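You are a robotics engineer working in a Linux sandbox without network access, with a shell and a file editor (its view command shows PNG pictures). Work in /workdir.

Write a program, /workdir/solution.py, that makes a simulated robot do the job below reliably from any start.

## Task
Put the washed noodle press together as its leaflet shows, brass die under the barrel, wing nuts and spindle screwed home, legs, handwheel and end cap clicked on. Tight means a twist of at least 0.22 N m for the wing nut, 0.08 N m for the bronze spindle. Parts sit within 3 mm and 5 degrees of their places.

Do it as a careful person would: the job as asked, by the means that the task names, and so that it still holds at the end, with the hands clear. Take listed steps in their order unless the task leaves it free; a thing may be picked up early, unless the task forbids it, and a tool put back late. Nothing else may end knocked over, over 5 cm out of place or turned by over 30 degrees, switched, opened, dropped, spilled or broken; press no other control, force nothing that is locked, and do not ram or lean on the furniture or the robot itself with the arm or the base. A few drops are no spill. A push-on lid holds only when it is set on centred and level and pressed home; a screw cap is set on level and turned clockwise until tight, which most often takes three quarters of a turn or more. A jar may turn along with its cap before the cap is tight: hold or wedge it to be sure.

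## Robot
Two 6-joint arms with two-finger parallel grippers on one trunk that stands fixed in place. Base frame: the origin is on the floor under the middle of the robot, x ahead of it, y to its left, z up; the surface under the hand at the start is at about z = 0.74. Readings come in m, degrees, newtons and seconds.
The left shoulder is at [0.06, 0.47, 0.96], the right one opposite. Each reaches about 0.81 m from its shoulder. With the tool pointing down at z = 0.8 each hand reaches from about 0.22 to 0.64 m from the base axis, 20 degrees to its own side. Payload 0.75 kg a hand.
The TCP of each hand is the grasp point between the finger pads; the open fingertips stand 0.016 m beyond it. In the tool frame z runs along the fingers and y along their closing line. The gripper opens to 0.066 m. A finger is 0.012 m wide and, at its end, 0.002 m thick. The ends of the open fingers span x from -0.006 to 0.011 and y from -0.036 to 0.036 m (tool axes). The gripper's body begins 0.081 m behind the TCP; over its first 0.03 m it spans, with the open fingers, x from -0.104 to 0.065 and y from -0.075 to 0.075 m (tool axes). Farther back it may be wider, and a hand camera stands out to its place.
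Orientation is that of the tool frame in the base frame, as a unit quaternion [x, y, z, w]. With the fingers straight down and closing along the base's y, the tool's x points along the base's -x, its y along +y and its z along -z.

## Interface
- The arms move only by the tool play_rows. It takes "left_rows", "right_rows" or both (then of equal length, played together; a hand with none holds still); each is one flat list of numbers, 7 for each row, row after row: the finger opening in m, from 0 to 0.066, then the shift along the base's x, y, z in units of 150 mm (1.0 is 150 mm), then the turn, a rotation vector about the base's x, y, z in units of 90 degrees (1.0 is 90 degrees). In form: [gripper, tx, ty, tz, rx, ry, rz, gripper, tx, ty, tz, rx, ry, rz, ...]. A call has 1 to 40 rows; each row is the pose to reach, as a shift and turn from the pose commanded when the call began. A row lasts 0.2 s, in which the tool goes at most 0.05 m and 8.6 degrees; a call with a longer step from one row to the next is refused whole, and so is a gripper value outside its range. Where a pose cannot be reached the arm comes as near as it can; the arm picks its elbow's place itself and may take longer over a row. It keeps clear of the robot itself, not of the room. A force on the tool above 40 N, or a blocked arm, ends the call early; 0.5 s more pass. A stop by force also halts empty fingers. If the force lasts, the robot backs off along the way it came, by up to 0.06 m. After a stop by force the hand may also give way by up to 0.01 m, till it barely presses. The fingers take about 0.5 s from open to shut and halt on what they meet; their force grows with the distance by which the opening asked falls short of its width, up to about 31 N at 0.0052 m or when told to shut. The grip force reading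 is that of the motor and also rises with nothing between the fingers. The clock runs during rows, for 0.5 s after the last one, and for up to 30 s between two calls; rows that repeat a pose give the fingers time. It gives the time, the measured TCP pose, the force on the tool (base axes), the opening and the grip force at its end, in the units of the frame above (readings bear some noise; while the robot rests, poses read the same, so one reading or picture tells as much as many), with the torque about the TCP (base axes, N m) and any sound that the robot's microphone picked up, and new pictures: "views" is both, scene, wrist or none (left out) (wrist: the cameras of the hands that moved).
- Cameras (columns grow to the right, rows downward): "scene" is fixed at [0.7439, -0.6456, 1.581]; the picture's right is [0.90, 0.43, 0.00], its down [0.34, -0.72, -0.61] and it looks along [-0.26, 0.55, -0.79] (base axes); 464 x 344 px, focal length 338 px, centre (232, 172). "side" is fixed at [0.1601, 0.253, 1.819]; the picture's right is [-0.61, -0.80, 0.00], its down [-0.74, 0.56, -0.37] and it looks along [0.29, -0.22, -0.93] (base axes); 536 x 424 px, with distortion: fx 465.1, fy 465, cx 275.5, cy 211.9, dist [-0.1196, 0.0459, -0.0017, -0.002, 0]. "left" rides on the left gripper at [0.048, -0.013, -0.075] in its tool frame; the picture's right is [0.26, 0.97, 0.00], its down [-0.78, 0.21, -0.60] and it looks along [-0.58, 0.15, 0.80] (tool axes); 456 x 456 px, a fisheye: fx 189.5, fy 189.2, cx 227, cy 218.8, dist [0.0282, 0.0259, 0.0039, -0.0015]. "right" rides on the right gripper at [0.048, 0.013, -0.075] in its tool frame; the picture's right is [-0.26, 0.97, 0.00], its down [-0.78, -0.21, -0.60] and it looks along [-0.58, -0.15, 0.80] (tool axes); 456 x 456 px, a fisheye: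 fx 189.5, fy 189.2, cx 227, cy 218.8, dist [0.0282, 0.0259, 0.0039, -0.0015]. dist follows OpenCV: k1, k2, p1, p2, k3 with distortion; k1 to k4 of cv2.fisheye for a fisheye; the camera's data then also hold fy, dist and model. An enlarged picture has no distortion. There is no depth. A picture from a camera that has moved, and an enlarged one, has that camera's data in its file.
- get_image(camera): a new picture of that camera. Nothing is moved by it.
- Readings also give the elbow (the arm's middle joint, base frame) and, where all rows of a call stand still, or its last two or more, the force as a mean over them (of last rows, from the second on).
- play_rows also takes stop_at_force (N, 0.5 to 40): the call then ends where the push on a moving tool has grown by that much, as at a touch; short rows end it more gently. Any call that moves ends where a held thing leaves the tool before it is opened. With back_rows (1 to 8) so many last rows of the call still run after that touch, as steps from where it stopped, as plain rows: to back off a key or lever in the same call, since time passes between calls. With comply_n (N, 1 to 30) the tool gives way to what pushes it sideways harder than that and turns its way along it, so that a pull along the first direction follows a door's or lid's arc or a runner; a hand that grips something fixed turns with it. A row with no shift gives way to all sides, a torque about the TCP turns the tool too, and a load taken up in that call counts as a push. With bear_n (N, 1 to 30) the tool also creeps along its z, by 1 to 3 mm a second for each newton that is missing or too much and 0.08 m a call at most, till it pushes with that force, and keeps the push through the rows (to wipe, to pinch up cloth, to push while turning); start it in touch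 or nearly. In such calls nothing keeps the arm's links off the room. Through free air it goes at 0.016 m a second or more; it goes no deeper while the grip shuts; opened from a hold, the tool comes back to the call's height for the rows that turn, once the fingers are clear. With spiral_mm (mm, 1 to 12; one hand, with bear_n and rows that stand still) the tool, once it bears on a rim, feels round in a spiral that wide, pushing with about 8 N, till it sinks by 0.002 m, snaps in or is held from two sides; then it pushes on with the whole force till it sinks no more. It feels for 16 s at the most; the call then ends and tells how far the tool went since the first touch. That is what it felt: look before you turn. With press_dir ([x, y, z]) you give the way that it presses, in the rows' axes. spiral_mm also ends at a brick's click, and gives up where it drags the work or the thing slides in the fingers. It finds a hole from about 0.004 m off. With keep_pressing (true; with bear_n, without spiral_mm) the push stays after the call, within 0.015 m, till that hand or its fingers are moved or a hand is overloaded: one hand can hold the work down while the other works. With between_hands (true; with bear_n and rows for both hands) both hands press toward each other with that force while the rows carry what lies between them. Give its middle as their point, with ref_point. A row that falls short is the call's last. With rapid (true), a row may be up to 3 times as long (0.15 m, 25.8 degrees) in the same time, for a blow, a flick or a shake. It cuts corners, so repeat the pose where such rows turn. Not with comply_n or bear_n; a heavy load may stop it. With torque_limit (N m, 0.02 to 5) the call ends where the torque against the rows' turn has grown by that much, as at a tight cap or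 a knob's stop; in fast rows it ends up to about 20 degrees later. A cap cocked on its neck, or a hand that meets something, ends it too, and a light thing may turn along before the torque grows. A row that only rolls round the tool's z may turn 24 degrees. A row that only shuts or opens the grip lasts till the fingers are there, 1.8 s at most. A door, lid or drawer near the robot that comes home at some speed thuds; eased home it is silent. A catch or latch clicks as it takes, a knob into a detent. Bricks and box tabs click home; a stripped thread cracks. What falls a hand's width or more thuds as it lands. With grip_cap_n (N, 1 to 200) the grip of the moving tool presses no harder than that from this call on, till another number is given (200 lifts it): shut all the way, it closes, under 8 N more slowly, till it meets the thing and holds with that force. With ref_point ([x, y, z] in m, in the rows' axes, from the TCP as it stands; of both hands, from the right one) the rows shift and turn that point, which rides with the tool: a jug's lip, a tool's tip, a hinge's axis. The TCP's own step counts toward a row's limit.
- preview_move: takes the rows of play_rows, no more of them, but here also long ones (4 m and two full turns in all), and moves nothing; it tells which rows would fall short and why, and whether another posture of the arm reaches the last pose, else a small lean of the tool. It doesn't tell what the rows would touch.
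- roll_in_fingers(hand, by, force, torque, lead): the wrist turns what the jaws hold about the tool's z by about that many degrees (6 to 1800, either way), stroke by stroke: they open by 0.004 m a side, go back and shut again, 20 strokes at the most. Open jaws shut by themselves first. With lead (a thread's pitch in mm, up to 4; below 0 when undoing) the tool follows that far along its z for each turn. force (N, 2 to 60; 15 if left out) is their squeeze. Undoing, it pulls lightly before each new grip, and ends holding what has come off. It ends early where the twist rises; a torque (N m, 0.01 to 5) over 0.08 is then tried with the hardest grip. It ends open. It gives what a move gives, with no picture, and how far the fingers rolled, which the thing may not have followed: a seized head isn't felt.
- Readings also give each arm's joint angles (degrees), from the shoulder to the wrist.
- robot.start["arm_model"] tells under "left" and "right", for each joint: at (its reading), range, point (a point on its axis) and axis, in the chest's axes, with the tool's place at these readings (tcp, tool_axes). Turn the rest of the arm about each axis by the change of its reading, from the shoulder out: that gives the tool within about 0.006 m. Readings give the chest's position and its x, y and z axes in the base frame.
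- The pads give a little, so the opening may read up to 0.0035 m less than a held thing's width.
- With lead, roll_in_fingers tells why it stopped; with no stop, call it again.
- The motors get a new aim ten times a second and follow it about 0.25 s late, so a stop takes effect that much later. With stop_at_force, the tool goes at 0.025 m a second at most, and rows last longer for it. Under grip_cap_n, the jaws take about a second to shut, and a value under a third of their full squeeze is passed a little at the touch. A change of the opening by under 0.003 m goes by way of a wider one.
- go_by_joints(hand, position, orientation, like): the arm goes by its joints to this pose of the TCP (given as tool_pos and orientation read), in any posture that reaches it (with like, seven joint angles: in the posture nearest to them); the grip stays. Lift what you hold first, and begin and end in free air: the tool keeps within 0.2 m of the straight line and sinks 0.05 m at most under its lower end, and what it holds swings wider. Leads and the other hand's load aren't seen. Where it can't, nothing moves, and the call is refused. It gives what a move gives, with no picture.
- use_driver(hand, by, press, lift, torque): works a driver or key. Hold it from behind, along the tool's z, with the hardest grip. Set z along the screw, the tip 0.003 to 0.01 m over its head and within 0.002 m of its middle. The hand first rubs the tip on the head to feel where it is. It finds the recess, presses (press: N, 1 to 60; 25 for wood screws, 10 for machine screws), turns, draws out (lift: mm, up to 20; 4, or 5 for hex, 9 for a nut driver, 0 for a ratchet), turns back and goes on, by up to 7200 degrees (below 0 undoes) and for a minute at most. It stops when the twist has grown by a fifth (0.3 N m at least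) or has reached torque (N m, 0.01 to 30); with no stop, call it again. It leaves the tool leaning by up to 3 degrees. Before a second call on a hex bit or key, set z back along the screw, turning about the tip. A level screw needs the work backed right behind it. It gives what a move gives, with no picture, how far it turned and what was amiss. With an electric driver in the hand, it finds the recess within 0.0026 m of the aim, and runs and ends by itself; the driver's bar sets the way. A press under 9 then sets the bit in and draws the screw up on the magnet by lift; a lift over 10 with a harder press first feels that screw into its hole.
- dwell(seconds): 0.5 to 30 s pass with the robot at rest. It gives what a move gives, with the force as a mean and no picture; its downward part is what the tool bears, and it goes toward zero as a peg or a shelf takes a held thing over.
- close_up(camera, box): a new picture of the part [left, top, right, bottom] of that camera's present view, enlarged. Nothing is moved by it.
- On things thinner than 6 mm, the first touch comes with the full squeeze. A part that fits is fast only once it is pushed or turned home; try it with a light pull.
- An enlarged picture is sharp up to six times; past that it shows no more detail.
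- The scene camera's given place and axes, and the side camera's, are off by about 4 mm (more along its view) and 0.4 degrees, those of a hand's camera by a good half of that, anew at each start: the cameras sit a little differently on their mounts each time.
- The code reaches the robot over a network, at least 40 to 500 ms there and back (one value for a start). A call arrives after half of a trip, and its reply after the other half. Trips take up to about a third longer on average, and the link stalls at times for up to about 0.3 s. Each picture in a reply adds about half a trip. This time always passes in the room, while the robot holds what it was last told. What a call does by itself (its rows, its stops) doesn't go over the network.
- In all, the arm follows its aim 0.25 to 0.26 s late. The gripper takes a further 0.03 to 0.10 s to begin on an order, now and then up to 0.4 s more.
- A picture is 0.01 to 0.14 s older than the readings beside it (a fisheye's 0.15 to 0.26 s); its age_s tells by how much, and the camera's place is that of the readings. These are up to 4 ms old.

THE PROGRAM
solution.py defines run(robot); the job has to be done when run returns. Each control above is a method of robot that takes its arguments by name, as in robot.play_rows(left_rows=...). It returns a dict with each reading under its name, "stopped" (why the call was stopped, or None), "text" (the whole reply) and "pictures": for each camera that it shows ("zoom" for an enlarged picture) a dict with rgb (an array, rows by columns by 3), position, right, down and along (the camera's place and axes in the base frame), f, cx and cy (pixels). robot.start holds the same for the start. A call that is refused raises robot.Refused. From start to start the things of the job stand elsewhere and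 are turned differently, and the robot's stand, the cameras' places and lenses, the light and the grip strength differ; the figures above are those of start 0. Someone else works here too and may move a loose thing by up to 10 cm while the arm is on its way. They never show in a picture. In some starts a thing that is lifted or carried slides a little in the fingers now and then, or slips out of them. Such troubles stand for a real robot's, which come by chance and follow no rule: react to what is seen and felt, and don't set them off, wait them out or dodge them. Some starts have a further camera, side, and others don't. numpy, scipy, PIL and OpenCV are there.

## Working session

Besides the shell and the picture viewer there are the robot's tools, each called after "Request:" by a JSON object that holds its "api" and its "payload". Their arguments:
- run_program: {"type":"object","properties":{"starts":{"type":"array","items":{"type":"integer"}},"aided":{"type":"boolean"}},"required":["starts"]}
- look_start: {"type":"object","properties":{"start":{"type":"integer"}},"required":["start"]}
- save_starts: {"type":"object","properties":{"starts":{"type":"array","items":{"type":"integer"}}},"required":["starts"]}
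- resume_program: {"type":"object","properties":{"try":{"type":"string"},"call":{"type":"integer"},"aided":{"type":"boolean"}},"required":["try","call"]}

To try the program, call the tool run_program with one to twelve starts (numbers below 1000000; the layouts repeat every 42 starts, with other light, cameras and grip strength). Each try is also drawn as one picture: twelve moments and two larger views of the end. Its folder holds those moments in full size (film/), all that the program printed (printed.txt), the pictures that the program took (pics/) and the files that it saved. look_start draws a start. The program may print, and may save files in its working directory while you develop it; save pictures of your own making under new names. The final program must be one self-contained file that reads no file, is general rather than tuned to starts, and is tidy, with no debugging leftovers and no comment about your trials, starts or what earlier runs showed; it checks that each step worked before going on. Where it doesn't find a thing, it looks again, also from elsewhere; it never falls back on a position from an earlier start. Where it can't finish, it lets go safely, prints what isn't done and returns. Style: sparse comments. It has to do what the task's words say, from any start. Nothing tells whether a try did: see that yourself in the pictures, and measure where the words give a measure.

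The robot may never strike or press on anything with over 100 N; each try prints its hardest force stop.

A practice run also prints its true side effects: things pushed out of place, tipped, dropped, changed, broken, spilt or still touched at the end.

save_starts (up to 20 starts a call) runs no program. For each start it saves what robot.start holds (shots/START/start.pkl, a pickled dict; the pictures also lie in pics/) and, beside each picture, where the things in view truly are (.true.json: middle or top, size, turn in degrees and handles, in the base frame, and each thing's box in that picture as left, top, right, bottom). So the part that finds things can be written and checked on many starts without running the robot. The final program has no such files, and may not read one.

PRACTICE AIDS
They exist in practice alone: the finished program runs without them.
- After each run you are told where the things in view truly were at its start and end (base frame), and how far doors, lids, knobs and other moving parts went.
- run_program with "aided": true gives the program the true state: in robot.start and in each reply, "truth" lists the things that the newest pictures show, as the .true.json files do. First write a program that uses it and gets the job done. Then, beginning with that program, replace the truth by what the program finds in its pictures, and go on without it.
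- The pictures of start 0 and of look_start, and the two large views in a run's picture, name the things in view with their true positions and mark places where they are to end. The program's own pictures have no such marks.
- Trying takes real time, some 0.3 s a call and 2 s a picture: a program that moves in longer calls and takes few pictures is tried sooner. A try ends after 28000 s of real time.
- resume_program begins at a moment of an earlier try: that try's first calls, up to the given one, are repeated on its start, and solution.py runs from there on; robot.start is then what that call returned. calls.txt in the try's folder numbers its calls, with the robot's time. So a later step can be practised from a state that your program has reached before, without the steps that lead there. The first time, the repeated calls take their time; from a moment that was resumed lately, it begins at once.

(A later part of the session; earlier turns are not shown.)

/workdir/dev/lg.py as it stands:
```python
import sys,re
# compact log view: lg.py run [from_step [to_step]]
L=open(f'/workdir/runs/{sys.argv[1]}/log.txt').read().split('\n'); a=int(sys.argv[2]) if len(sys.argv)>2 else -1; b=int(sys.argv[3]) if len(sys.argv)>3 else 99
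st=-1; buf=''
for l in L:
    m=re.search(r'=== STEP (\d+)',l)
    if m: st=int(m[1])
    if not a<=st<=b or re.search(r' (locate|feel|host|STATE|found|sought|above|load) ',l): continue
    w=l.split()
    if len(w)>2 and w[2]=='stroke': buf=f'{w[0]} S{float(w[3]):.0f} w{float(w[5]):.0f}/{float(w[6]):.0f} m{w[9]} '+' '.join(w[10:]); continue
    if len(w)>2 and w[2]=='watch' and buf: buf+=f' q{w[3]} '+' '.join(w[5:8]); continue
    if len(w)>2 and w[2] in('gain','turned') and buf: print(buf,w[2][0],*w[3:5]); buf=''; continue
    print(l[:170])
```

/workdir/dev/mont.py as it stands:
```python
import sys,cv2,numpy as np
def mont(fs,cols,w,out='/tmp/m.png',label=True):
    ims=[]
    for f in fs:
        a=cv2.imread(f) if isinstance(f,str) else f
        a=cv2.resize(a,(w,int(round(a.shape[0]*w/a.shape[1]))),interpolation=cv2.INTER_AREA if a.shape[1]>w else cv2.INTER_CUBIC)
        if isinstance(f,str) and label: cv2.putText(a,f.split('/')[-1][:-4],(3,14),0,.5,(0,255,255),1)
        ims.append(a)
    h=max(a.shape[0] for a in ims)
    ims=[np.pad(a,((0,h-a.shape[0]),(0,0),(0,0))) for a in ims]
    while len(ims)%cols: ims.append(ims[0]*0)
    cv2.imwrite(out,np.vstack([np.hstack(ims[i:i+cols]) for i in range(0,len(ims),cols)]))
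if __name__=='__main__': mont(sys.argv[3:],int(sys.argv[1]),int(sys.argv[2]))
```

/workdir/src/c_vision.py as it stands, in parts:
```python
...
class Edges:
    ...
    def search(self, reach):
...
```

View /tmp/m.png

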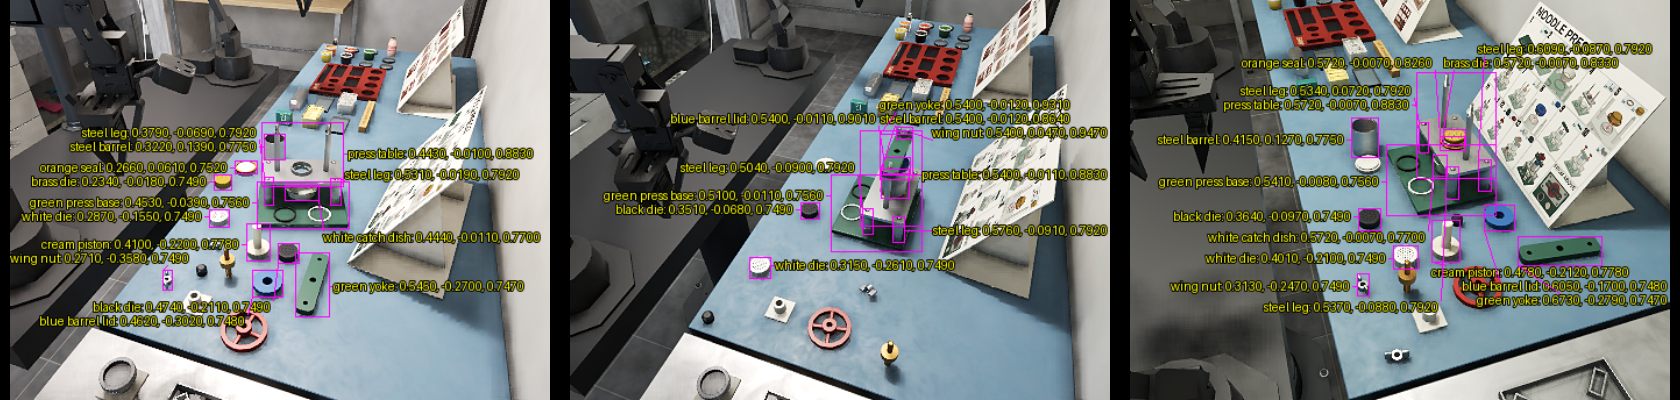

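```bash
cd /workdir && python3 dev/lg.py 039_start40 6 6 | head -20 | cut -c1-130; python3 dev/lg.py 039_start40 8 8 | head -36 | cut -c1-130; grep -n "found seal\|found barrel" runs/039_start40/log.txt; echo; python3 dev/lg.py 039_start39 13 13 | head -44 | cut -c1-130
```

```text
336 676s === STEP 6 seal
336 676s PLAN seal right 16.58 seat tilt 50.00 [0.396 0.134] [0.573 -0.007]
341 697s sight seal 0.17 131 [8.3 -9.0 1.5 -0.1 -0.3 -0.4]
341 697s TROUBLE Setback('it is not where it was') sight<reach_for<take<advance
348 714s searched seal 0.50 [0.409 0.068] 0.00 
348 714s searched seal 0.15 [0.435 0.023] 0.00 
348 714s searched seal 0.14 [0.422 0.015] 0.00 
348 714s searched seal 0.09 [0.452 0.035] 0.00 
354 726s inspect seal 0.16 182 [0.6 0.1 1.7 -11.9 4.2 0.0]
370 732s searched seal 0.74 [0.408 0.070] 0.00 
370 732s PLAN seal right 20.10 seat tilt 50.00 [0.408 0.070] [0.573 -0.007]
373 747s sight seal 0.73 178 [-2.7 -0.3 10.6 0.2 -0.2 -0.2]
376 751s sight seal 0.69 176 [-1.2 -0.6 1.7 -0.1 -0.0 0.1]
377 753s at grasp [-0.5 -0.6 0.2 -0.2 0.3 0.0]
378 755s width 58.10 7.00
385 767s hover [-1.1 -1.1 -28.7 -0.2 -0.1 0.8] -2.61
389 770s hover [-0.9 -1.4 -25.2 -0.5 -0.3 0.2] -2.63
393 777s lowered 4.00 [-0.8 1.5 9.7 -0.4 0.2 0.4]
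394 779s seek 1.20 [0.2 1.5 0.1 -0.4 0.7 -0.3] [-18.7, -22.0, 6.2]
395 781s seek 1.67 [-2.2 0.7 0.7 0.1 0.5 0.7] [17.8, 24.2, -3.8]
440 852s === STEP 8 barrel
440 852s PLAN barrel left 11.79 seat tilt 65.00 [0.513 0.213] [0.573 -0.007]
444 869s sight barrel 0.24 115 [-1.1 3.0 1.8 -0.7 -0.3 -0.1]
444 869s TROUBLE Setback('it is not where it was') sight<reach_for<take<advance
450 877s searched barrel 0.80 [0.417 0.129] 0.00 
450 877s searched barrel 0.58 [0.386 0.352] 0.00 
450 877s searched barrel 0.54 [0.566 0.250] 0.00 
450 877s searched barrel 0.53 [0.576 0.189] 0.00 
456 886s inspect barrel 0.01 192 [-0.1 0.6 -0.2 0.7 0.1 0.0]
472 892s searched barrel 0.83 [0.416 0.129] 0.00 
472 892s searched barrel 0.61 [0.400 0.073] 0.00 
472 892s searched barrel 0.60 [0.486 0.452] 0.00 
472 892s searched barrel 0.58 [0.485 0.423] 0.00 
503 948s searched barrel 0.66 [0.420 0.128] 0.00 
503 948s searched barrel 0.57 [0.506 0.426] 0.00 
503 948s searched barrel 0.49 [0.507 -0.148] 0.00 
503 948s searched barrel 0.46 [0.482 -0.144] 0.00 
524 987s searched barrel 0.72 [0.418 0.130] 0.00 
524 987s searched barrel 0.57 [0.586 -0.254] 0.00 
524 987s searched barrel 0.57 [0.485 0.418] 0.00 
524 987s searched barrel 0.55 [0.505 0.415] 0.00 
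524 987s TROUBLE Missing('it is not to be found') refind<advance<complete
530 997s searched barrel 0.81 [0.417 0.128] 0.00 
530 997s searched barrel 0.57 [0.385 0.355] 0.00 
530 997s searched barrel 0.55 [0.437 0.142] 0.00 
530 997s searched barrel 0.54 [0.564 0.247] 0.00 
536 1007s inspect barrel 0.01 191 [0.1 0.1 0.1 0.1 -0.1 0.0]
552 1013s searched barrel 0.83 [0.416 0.127] 0.00 
552 1013s searched barrel 0.60 [0.400 0.073] 0.00 
552 1013s searched barrel 0.60 [0.486 0.452] 0.00 
552 1013s searched barrel 0.58 [0.486 0.423] 0.00 
583 1068s searched barrel 0.66 [0.420 0.128] 0.00 
583 1068s searched barrel 0.58 [0.506 0.426] 0.00 
583 1068s searched barrel 0.51 [0.333 0.410] 0.00 
583 1068s searched barrel 0.50 [0.507 -0.148] 0.00 
604 1108s searched barrel 0.73 [0.418 0.130] 0.00 
7:19 14s found seal 0.83 [0.396 0.134] 0.00 
9:19 14s found barrel 0.95 [0.513 0.213] 0.00 

701 1368s === STEP 13 wing nut
701 1368s PLAN wing nut right 7.84 seat tilt 30.00 [0.338 -0.356] [0.545 -0.066]
705 1384s sight wing nut 0.56 148 [-0.7 -2.7 0.8 -0.0 0.1 0.9]
708 1388s sight wing nut 0.62 133 [-0.5 -0.8 0.0 -0.4 0.0 0.0]
709 1390s at grasp [0.3 0.7 0.1 0.2 0.1 0.1]
710 1391s width 17.10 22.10
717 1404s hover [-0.6 -0.2 -19.3 -0.0 0.3 -0.4] -3.85
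721 1408s hover [0.9 0.8 -11.7 0.5 -0.0 0.1] -3.86
725 1415s lowered -1.50 [2.8 1.0 3.1 0.5 -1.1 -0.1]
726 1417s seek 1.20 [0.5 1.0 -0.9 -0.0 -0.3 0.3] [-17.3, -13.9, -2.4]
727 1419s lowered -1.50 [0.1 0.2 1.7 0.0 -0.3 0.3]
727 1419s inside 1.67 False
730 1420s seen at [-0.2 0.4 2.6 -4.2 5.1 1.1]
735 1427s inspect wing nut 0.70 124 [-0.6 0.4 -0.3 0.3 -0.3 2.6]
735 1427s SWING right 50.00 121.20
739 1433s watch 0.66 124 [-1.2 0.4 7.8] 41.76
743 1439s watch 0.64 108 [-1.1 0.4 7.7] 41.73
747 1444s watch 0.70 141 [-0.2 -0.2 7.2] 41.94
751 1452s watch 0.62 133 [-0.8 -0.0 7.5] 43.09
753 1457s   >> stopped in row 2 (right hand): the held thing left the tool; the commanded pose is now the measured one
758 1463s watch 0.62 125 [-0.2 -0.2 7.3] 53.20
758 1463s gain -10.11 -0.03 False
761 1469s   >> stopped in row 5 (right hand): the held thing left the tool; the commanded pose is now the measured one
766 1476s watch 0.25 117 [-1.9 0.6 8.0] 61.62
766 1476s TROUBLE Unseen('it is not to be seen on its thread') watch<turn_nut<screw_home<complete
768 1481s SWING right 50.00 121.20
772 1490s watch 0.35 107 [-0.3 -0.6 8.5] 56.48
776 1496s watch 0.29 98 [-0.1 -0.1 8.4] 55.01
780 1502s watch 0.22 140 [-1.1 -2.2 10.7] 38.65
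787 1514s searched wing nut 0.51 [0.697 0.005] 60.00 
787 1514s searched wing nut 0.48 [0.690 -0.118] 174.00 
787 1514s searched wing nut 0.45 [0.685 -0.108] 66.00 
787 1514s searched wing nut 0.44 [0.689 -0.083] 82.00 
787 1514s searched wing nut 0.44 [0.691 -0.058] 120.00 
803 1523s searched wing nut 0.62 [0.790 0.418] 60.00 
803 1523s searched wing nut 0.59 [0.732 -0.014] 61.82 
803 1523s searched wing nut 0.59 [0.687 -0.110] 89.03 
803 1523s searched wing nut 0.57 [0.772 0.383] 60.00 
803 1523s searched wing nut 0.54 [0.706 -0.071] -3.90 
803 1523s TROUBLE Unseen('it is not to be seen on its thread') watch<straddle<screw_home<complete
804 1533s SWING right 50.00 121.20
808 1540s watch 0.38 104 [-0.0 -1.3 8.8] 52.20
812 1546s watch 0.30 96 [0.3 -0.3 8.5] 53.17
816 1552s watch 0.22 127 [-0.7 -0.6 11.2] -70.75Traceback (most recent call last):
  File "/workdir/dev/lg.py", line 12, in <module>
    if len(w)>2 and w[2] in('gain','turned') and buf: print(buf,w[2][0],*w[3:5]); buf=''; continue
                                                      ~~~~~^^^^^^^^^^^^^^^^^^^^^
BrokenPipeError: [Errno 32] Broken pipe
```

```bash
cd /workdir && ls runs/039_start39/dbg | awk -F_ '$1>=720 && $1<=800' | tr '\n' ' '; python3 dev/mont.py 4 400 runs/039_start39/dbg/{0735_inspect0,0743_watch0,0751_watch0,0758_watch0,0766_watch0,0772_watch0,0776_watch0,0780_watch0}.jpg; sed -n 749,767p runs/039_start39/calls.txt; awk '$1>=751 && $1<=767' runs/039_start39/log.txt | cut -c1-140; grep -c "left the tool" runs/03[6-9]*/log.txt | grep -v ":0"
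```

```text
0721_feel0.jpg 0721_measure0.jpg 0721_measure1.jpg 0730_feel0.jpg 0730_measure0.jpg 0730_measure1.jpg 0735_inspect0.jpg 0739_watch0.jpg 0743_watch0.jpg 0747_watch0.jpg 0751_watch0.jpg 0758_watch0.jpg 0766_watch0.jpg 0772_watch0.jpg 0776_watch0.jpg 0780_watch0.jpg 0787_overlook0.jpg 749 1451.8 s dwell
750 1452.1 s close_up
751 1452.4 s get_image
752 1455.3 s play_rows
753 1457.0 s play_rows
754 1458.5 s go_by_joints
755 1459.8 s play_rows
756 1461.7 s play_rows
757 1463.0 s dwell
758 1463.3 s close_up
759 1465.8 s play_rows
760 1467.3 s play_rows
761 1469.1 s play_rows
762 1470.1 s go_by_joints
763 1472.3 s play_rows
764 1474.4 s play_rows
765 1475.8 s dwell
766 1476.0 s close_up
767 1478.4 s dwell
751 1452s locate 0.70 508 [0.3 0.6 -0.9 -0.2 -0.1 0.5]
751 1452s watch 0.62 133 [-0.8 -0.0 7.5] 43.09
753 1457s   >> stopped in row 2 (right hand): the held thing left the tool; the commanded pose is now the measured one
758 1463s watch 0.62 125 [-0.2 -0.2 7.3] 53.20
758 1463s gain -10.11 -0.03 False
761 1469s   >> stopped in row 5 (right hand): the held thing left the tool; the commanded pose is now the measured one
766 1476s watch 0.25 117 [-1.9 0.6 8.0] 61.62
766 1476s TROUBLE Unseen('it is not to be seen on its thread') watch<turn_nut<screw_home<complete
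runs/036_start12/log.txt:1
runs/038_start30/log.txt:1
runs/039_start25/log.txt:1
runs/039_start39/log.txt:14
```

View /tmp/m.png

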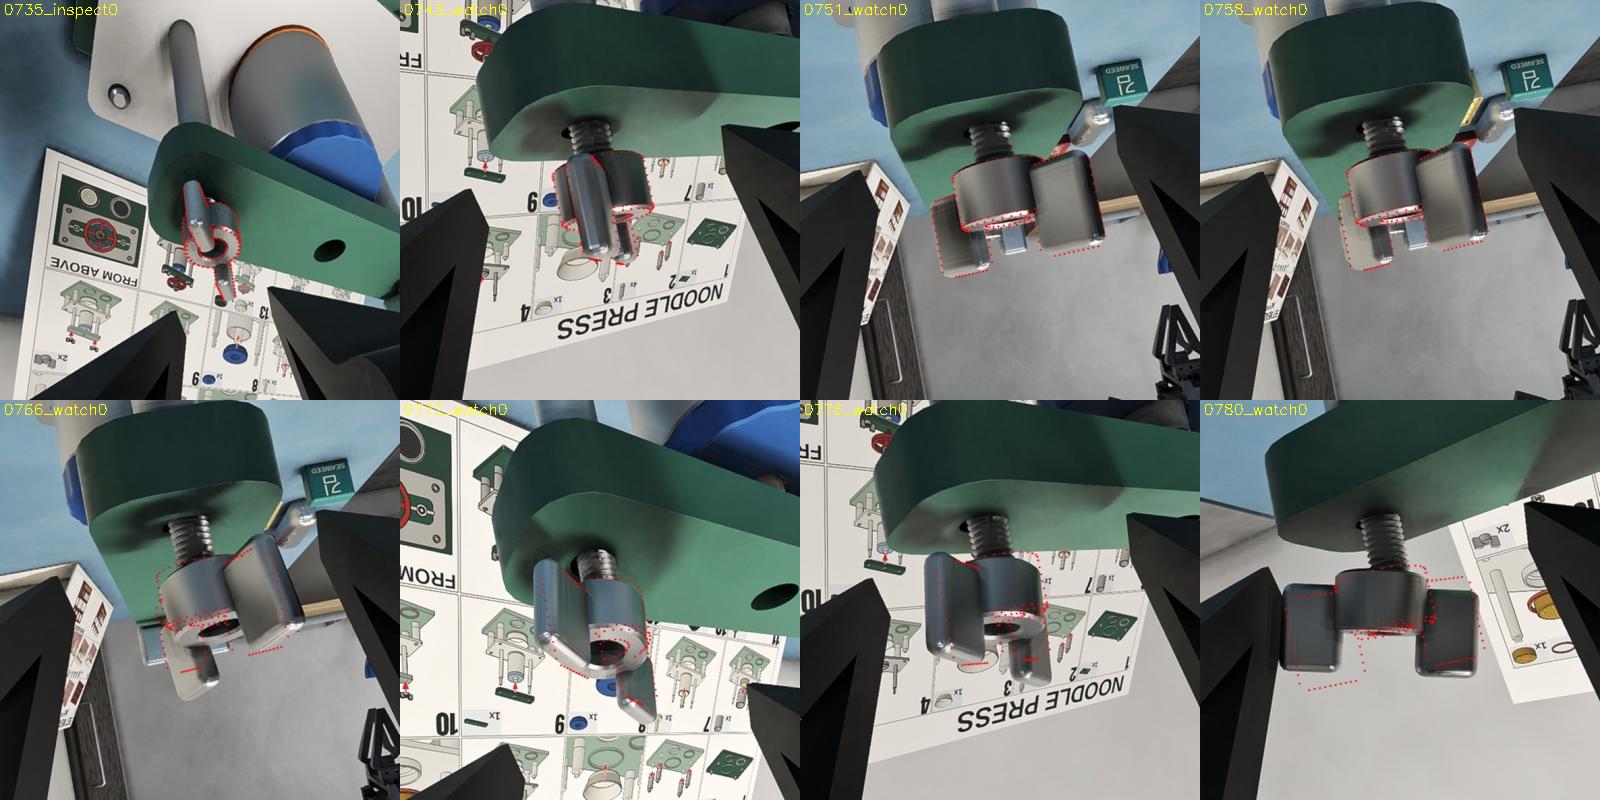

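View /workdir/runs/039_start32/film.png

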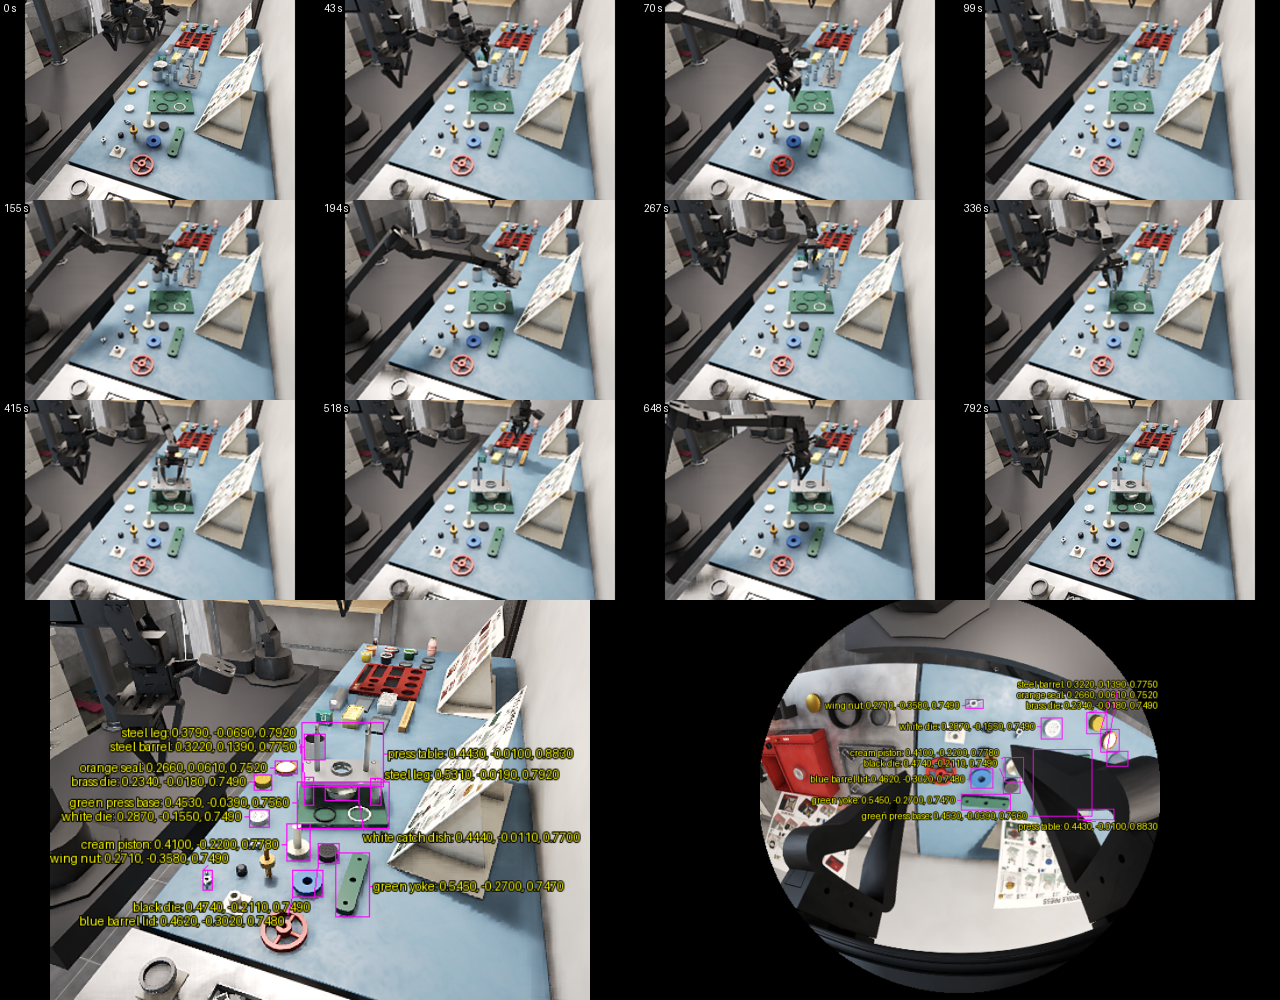

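```bash
cd /workdir && python3 dev/lg.py 039_start39 13 13 | grep -v "searched\|SWING\|TROUBLE Unseen" | tail -n +28 | awk '{ if ($3=="watch") printf "%s:w%s %s %s | ", $1,$4,$8,$9; else print "\n" substr($0,1,60)}' | grep -v '^$' | tail -70; ls runs/039_start39/dbg | tail -30 | tr '\n' ' '
```

```text
1612 S0 w7/7 m0.0]  q0.35 [-0.5 1.0 7.9] g 8.76 -0.14
1617 S-0 w7/7 m-1.1]  q0.31 [-0.1 0.1 7.0] g 35.15 -0.04
1622 S0 w7/7 m-0.8]  q0.35 [1.2 0.1 7.6] g -43.66 -0.16
1627 S-0 w7/7 m3.1]  q0.33 [0.8 0.4 6.3] g -0.15 -0.16
1633 S-0 w7/7 m-2.9]  q0.33 [0.5 -0.5 6.3] g 13.50 -0.13
1638 S0 w7/7 m-1.2]  q0.35 [0.8 0.6 7.5] g -14.44 -0.17
1643 S0 w7/7 m2.0]  q0.34 [1.7 -0.0 5.1] g 23.96 -0.10
1648 S0 w7/7 m-3.0]  q0.33 [1.8 0.2 6.0] g -0.18 -0.10
1653 S0 w7/7 m-0.9]  q0.33 [-2.3 0.0 7.1] g 26.40 -0.03
1659 S-0 w7/7 m-2.6]  q0.34 [1.2 0.6 7.5] g -50.24 -0.17
1665 S0 w7/7 m-0.5]  q0.34 [1.5 -0.1 4.8] g 23.82 -0.10
1670 S-0 w7/7 m-2.6]  q0.35 [0.9 0.2 9.1] g -23.79 -0.17
1675 S-0 w7/7 m4.7]  q0.35 [0.6 0.8 7.2] g -0.34 -0.17
1680 S-0 w7/7 m-2.8]  q0.34 [0.4 0.9 4.7] g 0.79 -0.17
1685 S-0 w7/7 m-2.4]  q0.34 [-0.8 -0.2 5.4] g 12.21 -0.13
1690 S-0 w7/7 m0.5]  q0.32 [0.8 0.3 6.0] g -13.15 -0.17
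1696 S-0 w7/7 m-2.8]  q0.32 [0.2 0.4 3.7] g 0.09 -0.17
1701 2858s   >> stopped in row 2 (right hand): the held thin
1706:w0.32 6.0] -62.41 | 
1706 2863s gain 0.13 -0.17 False
1707 S0 w7/7 m-0.8]  q0.36 [0.6 0.9 7.2] g 0.10 -0.17
1712 S0 w7/7 m2.7]  q0.34 [-1.7 -0.1 6.4] g -11.05 -0.20
1718 2883s   >> stopped in row 8 (right hand): the held thin
1723:w0.37 7.4] -62.59 | 
1723 2890s gain 11.13 -0.17 False
1724 S0 w7/7 m-0.1]  q0.36 [0.2 1.2 6.8] g -0.50 -0.17
1730 S0 w7/7 m-1.4]  q0.34 [-1.9 -0.5 6.6] g -9.10 -0.19
1735 S-0 w7/7 m-1.2]  q0.37 [1.0 1.2 4.9] g 9.02 -0.17
1740 S-0 w7/7 m-2.8]  q0.34 [0.5 0.3 6.3] g 0.49 -0.17
1745 S0 w7/7 m-1.8]  q0.33 [-1.9 -0.6 6.5] g -9.42 -0.19
1750 S-0 w7/7 m-0.4]  q0.31 [-0.4 0.6 7.0] g 18.98 -0.14
1755 S-0 w7/7 m-1.9]  q0.34 [-1.5 0.0 7.1] g -20.63 -0.20
1761 S0 w7/7 m-0.3]  q0.37 [-0.3 0.6 5.1] g 11.35 -0.17
1766 S-0 w7/7 m-1.1]  q0.37 [0.8 0.2 7.7] g -0.52 -0.17
1771 S0 w7/7 m0.1]  q0.33 [0.5 0.9 6.0] g 0.02 -0.17
1776 S0 w7/7 m-2.9]  q0.37 [0.5 0.6 6.4] g -0.00 -0.17
1781 S-0 w7/7 m-0.9]  q0.33 [0.3 1.0 6.1] g -0.20 -0.17
1786 S-0 w7/7 m-2.8]  q0.33 [0.1 0.8 4.7] g 0.31 -0.17
1793 S114 w20/7 m-1.5]  q0.33 [0.5 0.1 7.5] g 44.89 -0.04
1798 S0 w7/7 m-0.9]  q0.34 [0.4 0.9 4.5] g -43.70 -0.16
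1803 S-0 w7/7 m-2.3]  q0.37 [1.4 0.2 8.8] g 2.80 -0.16
1808 S0 w7/7 m3.4]  q0.34 [0.3 0.2 5.4] g -3.85 -0.17
1813 S-0 w7/7 m-2.8]  q0.36 [1.4 1.0 6.8] g 24.10 -0.10
1818 S0 w7/7 m-0.6]  q0.34 [0.7 0.6 7.3] g -24.01 -0.17
1824 3052s TROUBLE Setback('it does not get tight') screw_ho
1825 3053s PLAN wing nut left 7.01 seat tilt 55.00 [0.545 -0
1829 3070s sight wing nut 0.10 111 [-1.0 -10.5 3.6 -0.1 -0.1
1829 3070s TROUBLE Setback('it is not where it was') sight<r
1841 3087s inspect wing nut 0.09 118 [-2.6 -3.3 0.8 -3.7 -1.
1847 3093s inspect wing nut 0.12 126 [-1.9 -1.0 -3.2 0.7 -0.
1894 3158s PLAN wing nut right 6.96 seat tilt 30.00 [0.568 -
1897 3172s sight wing nut 0.21 157 [0.8 -5.2 2.3 0.2 -0.2 -1
1897 3172s TROUBLE Setback('it is not where it was') sight<r
1909 3190s inspect wing nut 0.18 142 [1.3 0.5 0.4 -4.1 -0.5 
1956 3253s PLAN wing nut right 6.89 seat tilt 30.00 [0.569 -
1959 3266s sight wing nut 0.19 154 [2.4 -5.5 2.2 0.1 -0.3 -1
1959 3266s TROUBLE Setback('it is not where it was') sight<r
1959 3266s FAIL Traceback (most recent call last):
  File "/workdir/dev/lib.py", line 75, in dev_run
    job=Job(robot); job.assemble()
                    ~~~~~~~~~~~~^^
  File "/workdir/src/i_job.py", line 133, in assemble
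    self.work()
    ~~~~~~~~~^^
  File "/workdir/src/i_job.py", line 140, in work
    self.complete(self.todo[0])
    ~~~~~~~~~~~~~^^^^^^^^^^^^^^
  File "/workdir/src/i_job.py", line 127, in complete
    raise Setback(f"the {seat.name} could not be put in plac
lib.Setback: the wing nut could not be put in place
1791_watch0.jpg 1797_watch0.jpg 1802_watch0.jpg 1807_watch0.jpg 1812_watch0.jpg 1817_watch0.jpg 1823_watch0.jpg 1829_sight0.jpg 1835_overlook0.jpg 1838_overlook0.jpg 1841_inspect0.jpg 1844_overlook0.jpg 1847_inspect0.jpg 1868_overlook0.jpg 1873_overlook0.jpg 1878_overlook0.jpg 1884_overlook0.jpg 1889_overlook0.jpg 1894_overlook0.jpg 1897_sight0.jpg 1903_overlook0.jpg 1906_overlook0.jpg 1909_inspect0.jpg 1930_overlook0.jpg 1935_overlook0.jpg 1940_overlook0.jpg 1946_overlook0.jpg 1951_overlook0.jpg 1956_overlook0.jpg 1959_sight0.jpg 
```

```bash
cd /workdir && cat src/c_vision.py | sed -n 95,240p
```

```text
    def __init__(self, view, P, D):
        self.view, self.P = view, P
        self.uv = view.project(P)
        jac = np.stack([view.project(P + e * 1e-5) - self.uv for e in np.eye(3)], -1) / 1e-5
        self.tangent = unit(np.einsum("nij,nj->ni", jac, D))
        self.normal = self.tangent[:, ::-1] * [1, -1]
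        self.pull = np.einsum("ni,nij->nj", self.normal, jac)

    def jacobian(self, pivot):
        return np.c_[self.pull, np.cross(self.P - pivot, self.pull)]

    def search(self, reach):
        steps = np.arange(-reach - 1, reach + 2.0)
        line = self.uv[:, None] + steps[None, :, None] * self.normal[:, None]
        g = sum(self.view.strength(line + k * self.tangent[:, None], self.normal) for k in (-1.5, 0, 1.5)) / 3
        a, b, c = g[:, :-2], g[:, 1:-1], g[:, 2:]
        peak = (b >= a) & (b > c) & self.view.inside(line[:, 1:-1], 1)
        worth = np.where(peak, b * b / (b * b + 2.0 ** 2) * (0.6 + 0.4 * b / (b + 10)), 0)
        where = steps[1:-1] + 0.5 * (a - c) / np.minimum(a - 2 * b + c, -1e-6) * peak
        order = np.argsort(-worth, 1)[:, :self.PEAKS + reach // 4]
        return np.take_along_axis(where, order, 1), np.take_along_axis(worth, order, 1)


def solve_edges(J, where, worth, start, reach, rng):
    """The change x, in units of its prior's spread, that lays the model edges (moving by J x) on found ones."""
    size = J.shape[1]
    per_point = min(1.0, 120 / len(J))

    def merit(x, width):
        miss = (where - (J @ x)[:, None]) / width
        return (worth * np.exp(-0.5 * miss * miss)).max(1).sum() * per_point - 0.25 * np.sum((x + start) ** 2)

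    def settle(x, widths):
        for width in widths:
            w = worth * np.exp(-0.5 * ((where - (J @ x)[:, None]) / width) ** 2)
            total = w.sum(1)
            aim = (w * where).sum(1) / (total + 1e-9)
            weight = total / (total + 0.15) * worth.max(1) * per_point / max(width, 1.0) ** 2
            H = (J.T * weight) @ J + np.eye(size)
            x = np.linalg.solve(H, J.T @ (weight * aim) - start)
        return x, H

    seeds = [np.zeros(size)]
    if reach > 6:
        cells = np.arange(-reach - 2, reach + 3)
        rows = np.arange(len(J))[::max(1, len(J) // 200)]
        cloud = rng.normal(size=(1200, size)) * rng.uniform(0.2, 1.4, (1200, 1)) - start
        for width in np.geomspace(reach / 6, 1.3, 4):
            table = (worth[rows, None] * np.exp(-0.5 * ((where[rows, None] - cells[:, None]) / width) ** 2)).max(2)
            table = (table - 0.7 * table.mean(1, keepdims=True)).astype(np.float32)
            index = np.clip(np.rint(cloud @ J[rows].T).astype(int) + reach + 2, 0, len(cells) - 1)
            score = table[np.arange(len(rows)), index].mean(1) * 120 - 0.25 * ((cloud + start) ** 2).sum(1)
            best = cloud[np.argsort(-score)[:24]]
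            step = np.linalg.cholesky(np.linalg.inv(J[rows].T @ J[rows] / len(rows) / width ** 2 + 4 * np.eye(size)))
            jitter = rng.normal(size=(600, size)) @ step.T * rng.uniform(0.1, 0.9, (600, 1))
            cloud = np.vstack([best, np.repeat(best, 25, 0) + jitter])
        seeds += list(best[:12:3])
    tries = [settle(x, (2.0, 1.5, 1.2, 1.0, 0.8, 0.8)) for x in seeds]
    x, H = max(tries, key=lambda t: merit(t[0], 0.9))
    miss = np.abs(where - (J @ x)[:, None])
    return x, H, float((worth * (miss < 1.3)).max(1).mean())


class Fit:
    """A fitted pose, its covariance as shift and turn about the fit's pivot, and how well the edges agreed."""

    def __init__(self, pose, cov=None, quality=0.0, count=0):
        self.pose, self.cov, self.quality, self.count = pose, cov, quality, count


def fit_pose(T, spread, pivot, edges_at, sign, rounds=3, most=40):
    """Refines T within spread (6 x n) about pivot; edges_at(T) gives the Edges that move with it, or against it."""
    rng = np.random.default_rng(1)
    x, fit = np.zeros(spread.shape[1]), Fit(T)
    for k in range(rounds):
        groups = [e for e in edges_at(fit.pose) if len(e.P)]
        if sum(len(e.P) for e in groups) < 12:
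            return Fit(T)
        J = sign * np.vstack([e.jacobian(pivot + spread[:3] @ x) for e in groups]) @ spread
        reach = int(np.clip(2.5 * np.percentile(np.linalg.norm(J, axis=1), 80), 4, most))
        reach = min(reach, (most, 9, 4)[min(k, 2)])
        found = [e.search(reach) for e in groups]
        step, H, quality = solve_edges(J, np.vstack([f[0] for f in found]), np.vstack([f[1] for f in found]), x, reach, rng)
        x = x + step
        fit = Fit(nudged(T, spread @ x, pivot), spread @ np.linalg.inv(H) @ spread.T, quality, len(J))
    return fit


def thinned(P, D, most):
    keep = np.linspace(0, len(P) - 1, most).astype(int) if len(P) > most else slice(None)
    return P[keep], D[keep]


def fit_body(views, shape, T, spread, others=(), **options):
    def edges_at(pose):
        return [Edges(v, *evenly(v, *v.visible_edges(shape, pose, others), 260)) for v in views]

    return fit_pose(T, spread, apply(T, shape.middle), edges_at, 1, **options)


def spread_of(shift, turn):
    """Columns of independent errors: shift in mm and turn in degrees, each one number or three."""
    S = np.diag(np.r_[np.broadcast_to(shift, 3) * MM, np.broadcast_to(turn, 3) * DEG])
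    return S[:, np.diag(S) > 0]


def carry_views(views, old, new):
    """Moves the views' cameras, and the hand that they see, along with a pose."""
    move = new @ inv(old)
    for v in views:
        v.pose, v.blockers = move @ v.pose, [(shape, move @ T, grow) for shape, T, grow in v.blockers]


def fit_camera(views, bodies, T, spread, extra=(), **options):
    """Refines the pose T that the views' cameras ride on, from the edges of known (shape, pose) bodies."""
    mount = inv(T) @ views[0].pose

    def carry(pose):
        carry_views(views, views[0].pose, pose @ mount)

    def edges_at(pose):
        carry(pose)
        groups = []
        for v in views:
            seen = [v.visible_edges(s, at, [(o, p, -0.12 * MM) for o, p in bodies if p is not at] + list(extra)) for s, at in bodies]
            groups.append(Edges(v, *evenly(v, np.vstack([p for p, _ in seen]), np.vstack([d for _, d in seen]), 500)))
        return groups

    fit = fit_pose(T, spread, T[:3, 3], edges_at, -1, **options)
    carry(fit.pose)
    return fit


def evenly(view, P, D, most):
    """Edge points thinned so that none crowd in the picture."""
    if len(P):
        cell = np.floor(view.project(P) / 4).astype(int)
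        keep = np.sort(np.unique(cell[:, 0] * 4096 + cell[:, 1], return_index=True)[1])
        P, D = P[keep], D[keep]
    return thinned(P, D, most)
```

```bash
cd /workdir && python3 dev/lg.py 039_start39 13 13 | grep -v "searched\|SWING" | tail -n +14 | awk '{ if ($3=="watch") printf "%s:w%s %s %s | ", $1,$4,$8,$9; else if ($3=="TROUBLE") print "U"; else print "\n" substr($0,1,70)}' | grep -v '^$' | head -24;  python3 - <<'E'
import glob,re,numpy as np
# statistics of the first strokes and of watch quality in good runs
Q=[];W=[];first=[]
for f in glob.glob('/workdir/runs/03[4-9]*/log.txt'):
    if '039_start39' in f: continue
    st=-1;n=0
    for l in open(f):
        m=re.search(r'=== STEP (\d+) (.*)',l)
        if m: nut='nut' in m[2]; n=0; st=1
        w=l.replace('[',' ').replace(']',' ').split()
        if st<0 or not nut or len(w)<4: continue
        if w[2]=='watch': Q.append(float(w[3])); z=float(w[7]); 
        if w[2]=='watch' and n==0: first.append(z)
        if w[2]=='stroke': n+=1; W.append((n,float(w[3]),float(w[5]),float(w[6])))
Q=np.array(Q);W=np.array(W); print(len(Q),np.percentile(Q,[0,.1,1,5,50]),np.percentile(first,[0,1,50,99,100]))
print(np.histogram(W[W[:,0]<=2,2],np.arange(5,42,2)))
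print(np.histogram(W[:,2],np.arange(5,42,2))[0]); print(np.histogram(W[:,3],np.arange(5,42,2))[0])
E
```

```text
735 1427s inspect wing nut 0.70 124 [-0.6 0.4 -0.3 0.3 -0.3 2.6]
739:w0.66 7.8] 41.76 | 743:w0.64 7.7] 41.73 | 747:w0.70 7.2] 41.94 | 751:w0.62 7.5] 43.09 | 
753 1457s   >> stopped in row 2 (right hand): the held thing left the 
758:w0.62 7.3] 53.20 | 
758 1463s gain -10.11 -0.03 False
761 1469s   >> stopped in row 5 (right hand): the held thing left the 
766:w0.25 8.0] 61.62 | U
772:w0.35 8.5] 56.48 | 776:w0.29 8.4] 55.01 | 780:w0.22 10.7] 38.65 | U
808:w0.38 8.8] 52.20 | 812:w0.30 8.5] 53.17 | 816:w0.22 11.2] -70.75 | U
844:w0.34 7.7] 62.07 | 848:w0.31 8.6] 52.53 | 852:w0.24 11.1] -68.25 | U
880:w0.34 7.9] 61.98 | 884:w0.33 8.5] 56.62 | 888:w0.22 10.1] -68.30 | U
916:w0.36 8.0] 62.00 | 920:w0.30 8.6] 52.89 | 924:w0.22 11.0] -67.73 | U
952:w0.35 7.7] 62.13 | 956:w0.29 8.6] 52.29 | 960:w0.23 11.2] -70.25 | U
988:w0.34 8.8] 52.81 | 992:w0.27 8.4] 57.04 | U
1020:w0.37 8.5] 56.05 | 1024:w0.34 8.5] 57.04 | 1028:w0.24 10.9] -68.38 | U
1056:w0.35 8.6] 56.57 | 1060:w0.30 8.6] 52.42 | 1064:w0.25 10.3] -67.66 | U
1092:w0.35 8.8] 56.44 | 1096:w0.32 8.4] 57.19 | 1100:w0.23 12.1] 28.23 | U
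1128:w0.37 8.6] 55.61 | 1132:w0.29 8.3] 57.15 | 1136:w0.24 11.0] -68.53 | U
1164:w0.69 7.3] 56.77 | 1168:w0.71 7.6] 56.52 | 1172:w0.69 7.3] 56.66 | 1176:w0.64 7.7] 57.29 | 
1179 2061s   >> stopped in row 5 (right hand): the held thing left the
1184:w0.63 7.5] 52.73 | 
1184 2068s gain 4.56 0.01 False
1187 2074s   >> stopped in row 5 (right hand): the held thing left the
1192:w0.66 7.6] 45.39 | 
2612 [0.37 0.38 0.41 0.45 0.63] [6.3   6.603 7.5   8.497 9.   ]
(array([ 0,  0,  0,  0,  0, 88, 15,  0,  0,  0,  0,  0,  0,  0,  0, 18, 31,
        0]), array([ 5,  7,  9, 11, 13, 15, 17, 19, 21, 23, 25, 27, 29, 31, 33, 35, 37,
       39, 41]))
[   0    0    0    0    0 1332  112    0    0    0    0    0    0    0
    1  398  462    0]
[   0    0    1    9    4 1392   95   35   12    5   10    0    0    0
    0  278  449    0]
```

```bash
cd /workdir && python3 dev/lg.py 039_start39 13 13 | awk '$1>=1176 && $1<1300' | grep -v "searched\|SWING" | cut -c1-80 | head -44; python3 dev/mont.py 4 400 $(ls runs/039_start39/dbg/*watch0.jpg | awk -F/ '{n=substr($4,1,4)+0; if (n>=1176 && n<1260) print}' | head -12); python3 dev/lg.py 039_start39 12 12 | grep " S[0-9-]" | head -5
```

```text
1176 2055s watch 0.64 116 [-0.6 -0.5 7.7] 57.29
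1179 2061s   >> stopped in row 5 (right hand): the held thing left the tool; the
1184 2068s watch 0.63 125 [-0.9 -0.7 7.5] 52.73
1184 2068s gain 4.56 0.01 False
1187 2074s   >> stopped in row 5 (right hand): the held thing left the tool; the
1192 2081s watch 0.66 131 [-0.8 -0.5 7.6] 45.39
1192 2081s gain 7.34 0.03 False
1194 2085s   >> stopped in row 2 (right hand): the held thing left the tool; the
1199 2092s watch 0.62 123 [-0.8 -0.7 7.6] 54.34
1199 2092s gain -8.95 0.01 False
1202 2098s   >> stopped in row 5 (right hand): the held thing left the tool; the
1207 2104s watch 0.36 97 [-1.1 0.0 7.3] -73.20
1207 2104s gain -52.46 -0.14 False
1209 S102 w24/25 m0.3]  q0.34 [-1.7 0.5 7.4] g -0.93 -0.14
1214 S0 w0/0 m4.7]  q0.34 [-2.8 -0.1 4.9] g 41.81 -0.02
1221 2135s   >> heard: thud, thud
1221 S-0 w7/7 m-1.5]  q0.33 [-0.2 0.7 6.8] g -6.84 -0.04
1226 S0 w7/7 m-0.7]  q0.33 [-0.2 -0.6 6.6] g -2.07 -0.05
1231 S-0 w7/7 m0.5]  q0.33 [-0.4 0.2 7.9] g -28.19 -0.13
1236 S0 w7/7 m-1.1]  q0.33 [-0.1 -0.8 7.8] g 27.14 -0.05
1241 S-0 w7/7 m-1.3]  q0.34 [0.5 -0.1 7.6] g -42.17 -0.17
1246 S-0 w7/7 m-2.7]  q0.34 [0.3 0.5 7.1] g 9.81 -0.14
1252 S0 w7/7 m-1.7]  q0.33 [0.1 -1.1 5.4] g 3.89 -0.13
1257 S0 w7/7 m-2.3]  q0.34 [-0.6 0.1 7.2] g -3.12 -0.14
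1262 S0 w7/7 m2.2]  q0.33 [0.4 0.1 5.9] g -9.75 -0.17
1267 2204s   >> stopped in row 1 (right hand): the held thing left the tool; the
1272 2209s watch 0.32 115 [-1.6 -0.4 6.3] -53.18
1272 2209s gain -9.59 -0.19 False
1273 S0 w7/7 m0.6]  q0.33 [0.5 0.6 3.9] g 9.55 -0.17
1279 2221s   >> stopped in row 7 (right hand): the held thing left the tool; the
1285 2228s watch 0.33 100 [0.1 0.5 7.4] -71.26
1285 2228s gain 8.53 -0.14 False
1286 S0 w7/7 m0.1]  q0.33 [1.3 -0.6 4.9] g 15.62 -0.10
1291 S0 w7/7 m-2.8]  q0.30 [-0.0 0.0 6.7] g -14.58 -0.14
1296 S-0 w7/7 m-1.4]  q0.35 [0.6 1.7 6.0] g -9.76 -0.17
522 S108 w16/16 m-1.6]  q0.66 [-1.1 -0.3 7.0] g 98.03 0.27
528 S116 w37/37 m-0.9]  q0.62 [-1.2 -0.1 6.8] g 117.41 0.60
534 S72 w16/16 m-1.5]  q0.70 [-1.1 -0.3 6.6] g 70.75 0.79
540 S116 w37/37 m-0.8]  q0.64 [-1.0 -0.1 6.0] g 114.10 1.11
546 S68 w16/16 m-1.0]  q0.69 [-0.9 -0.0 5.8] g 62.02 1.28
```

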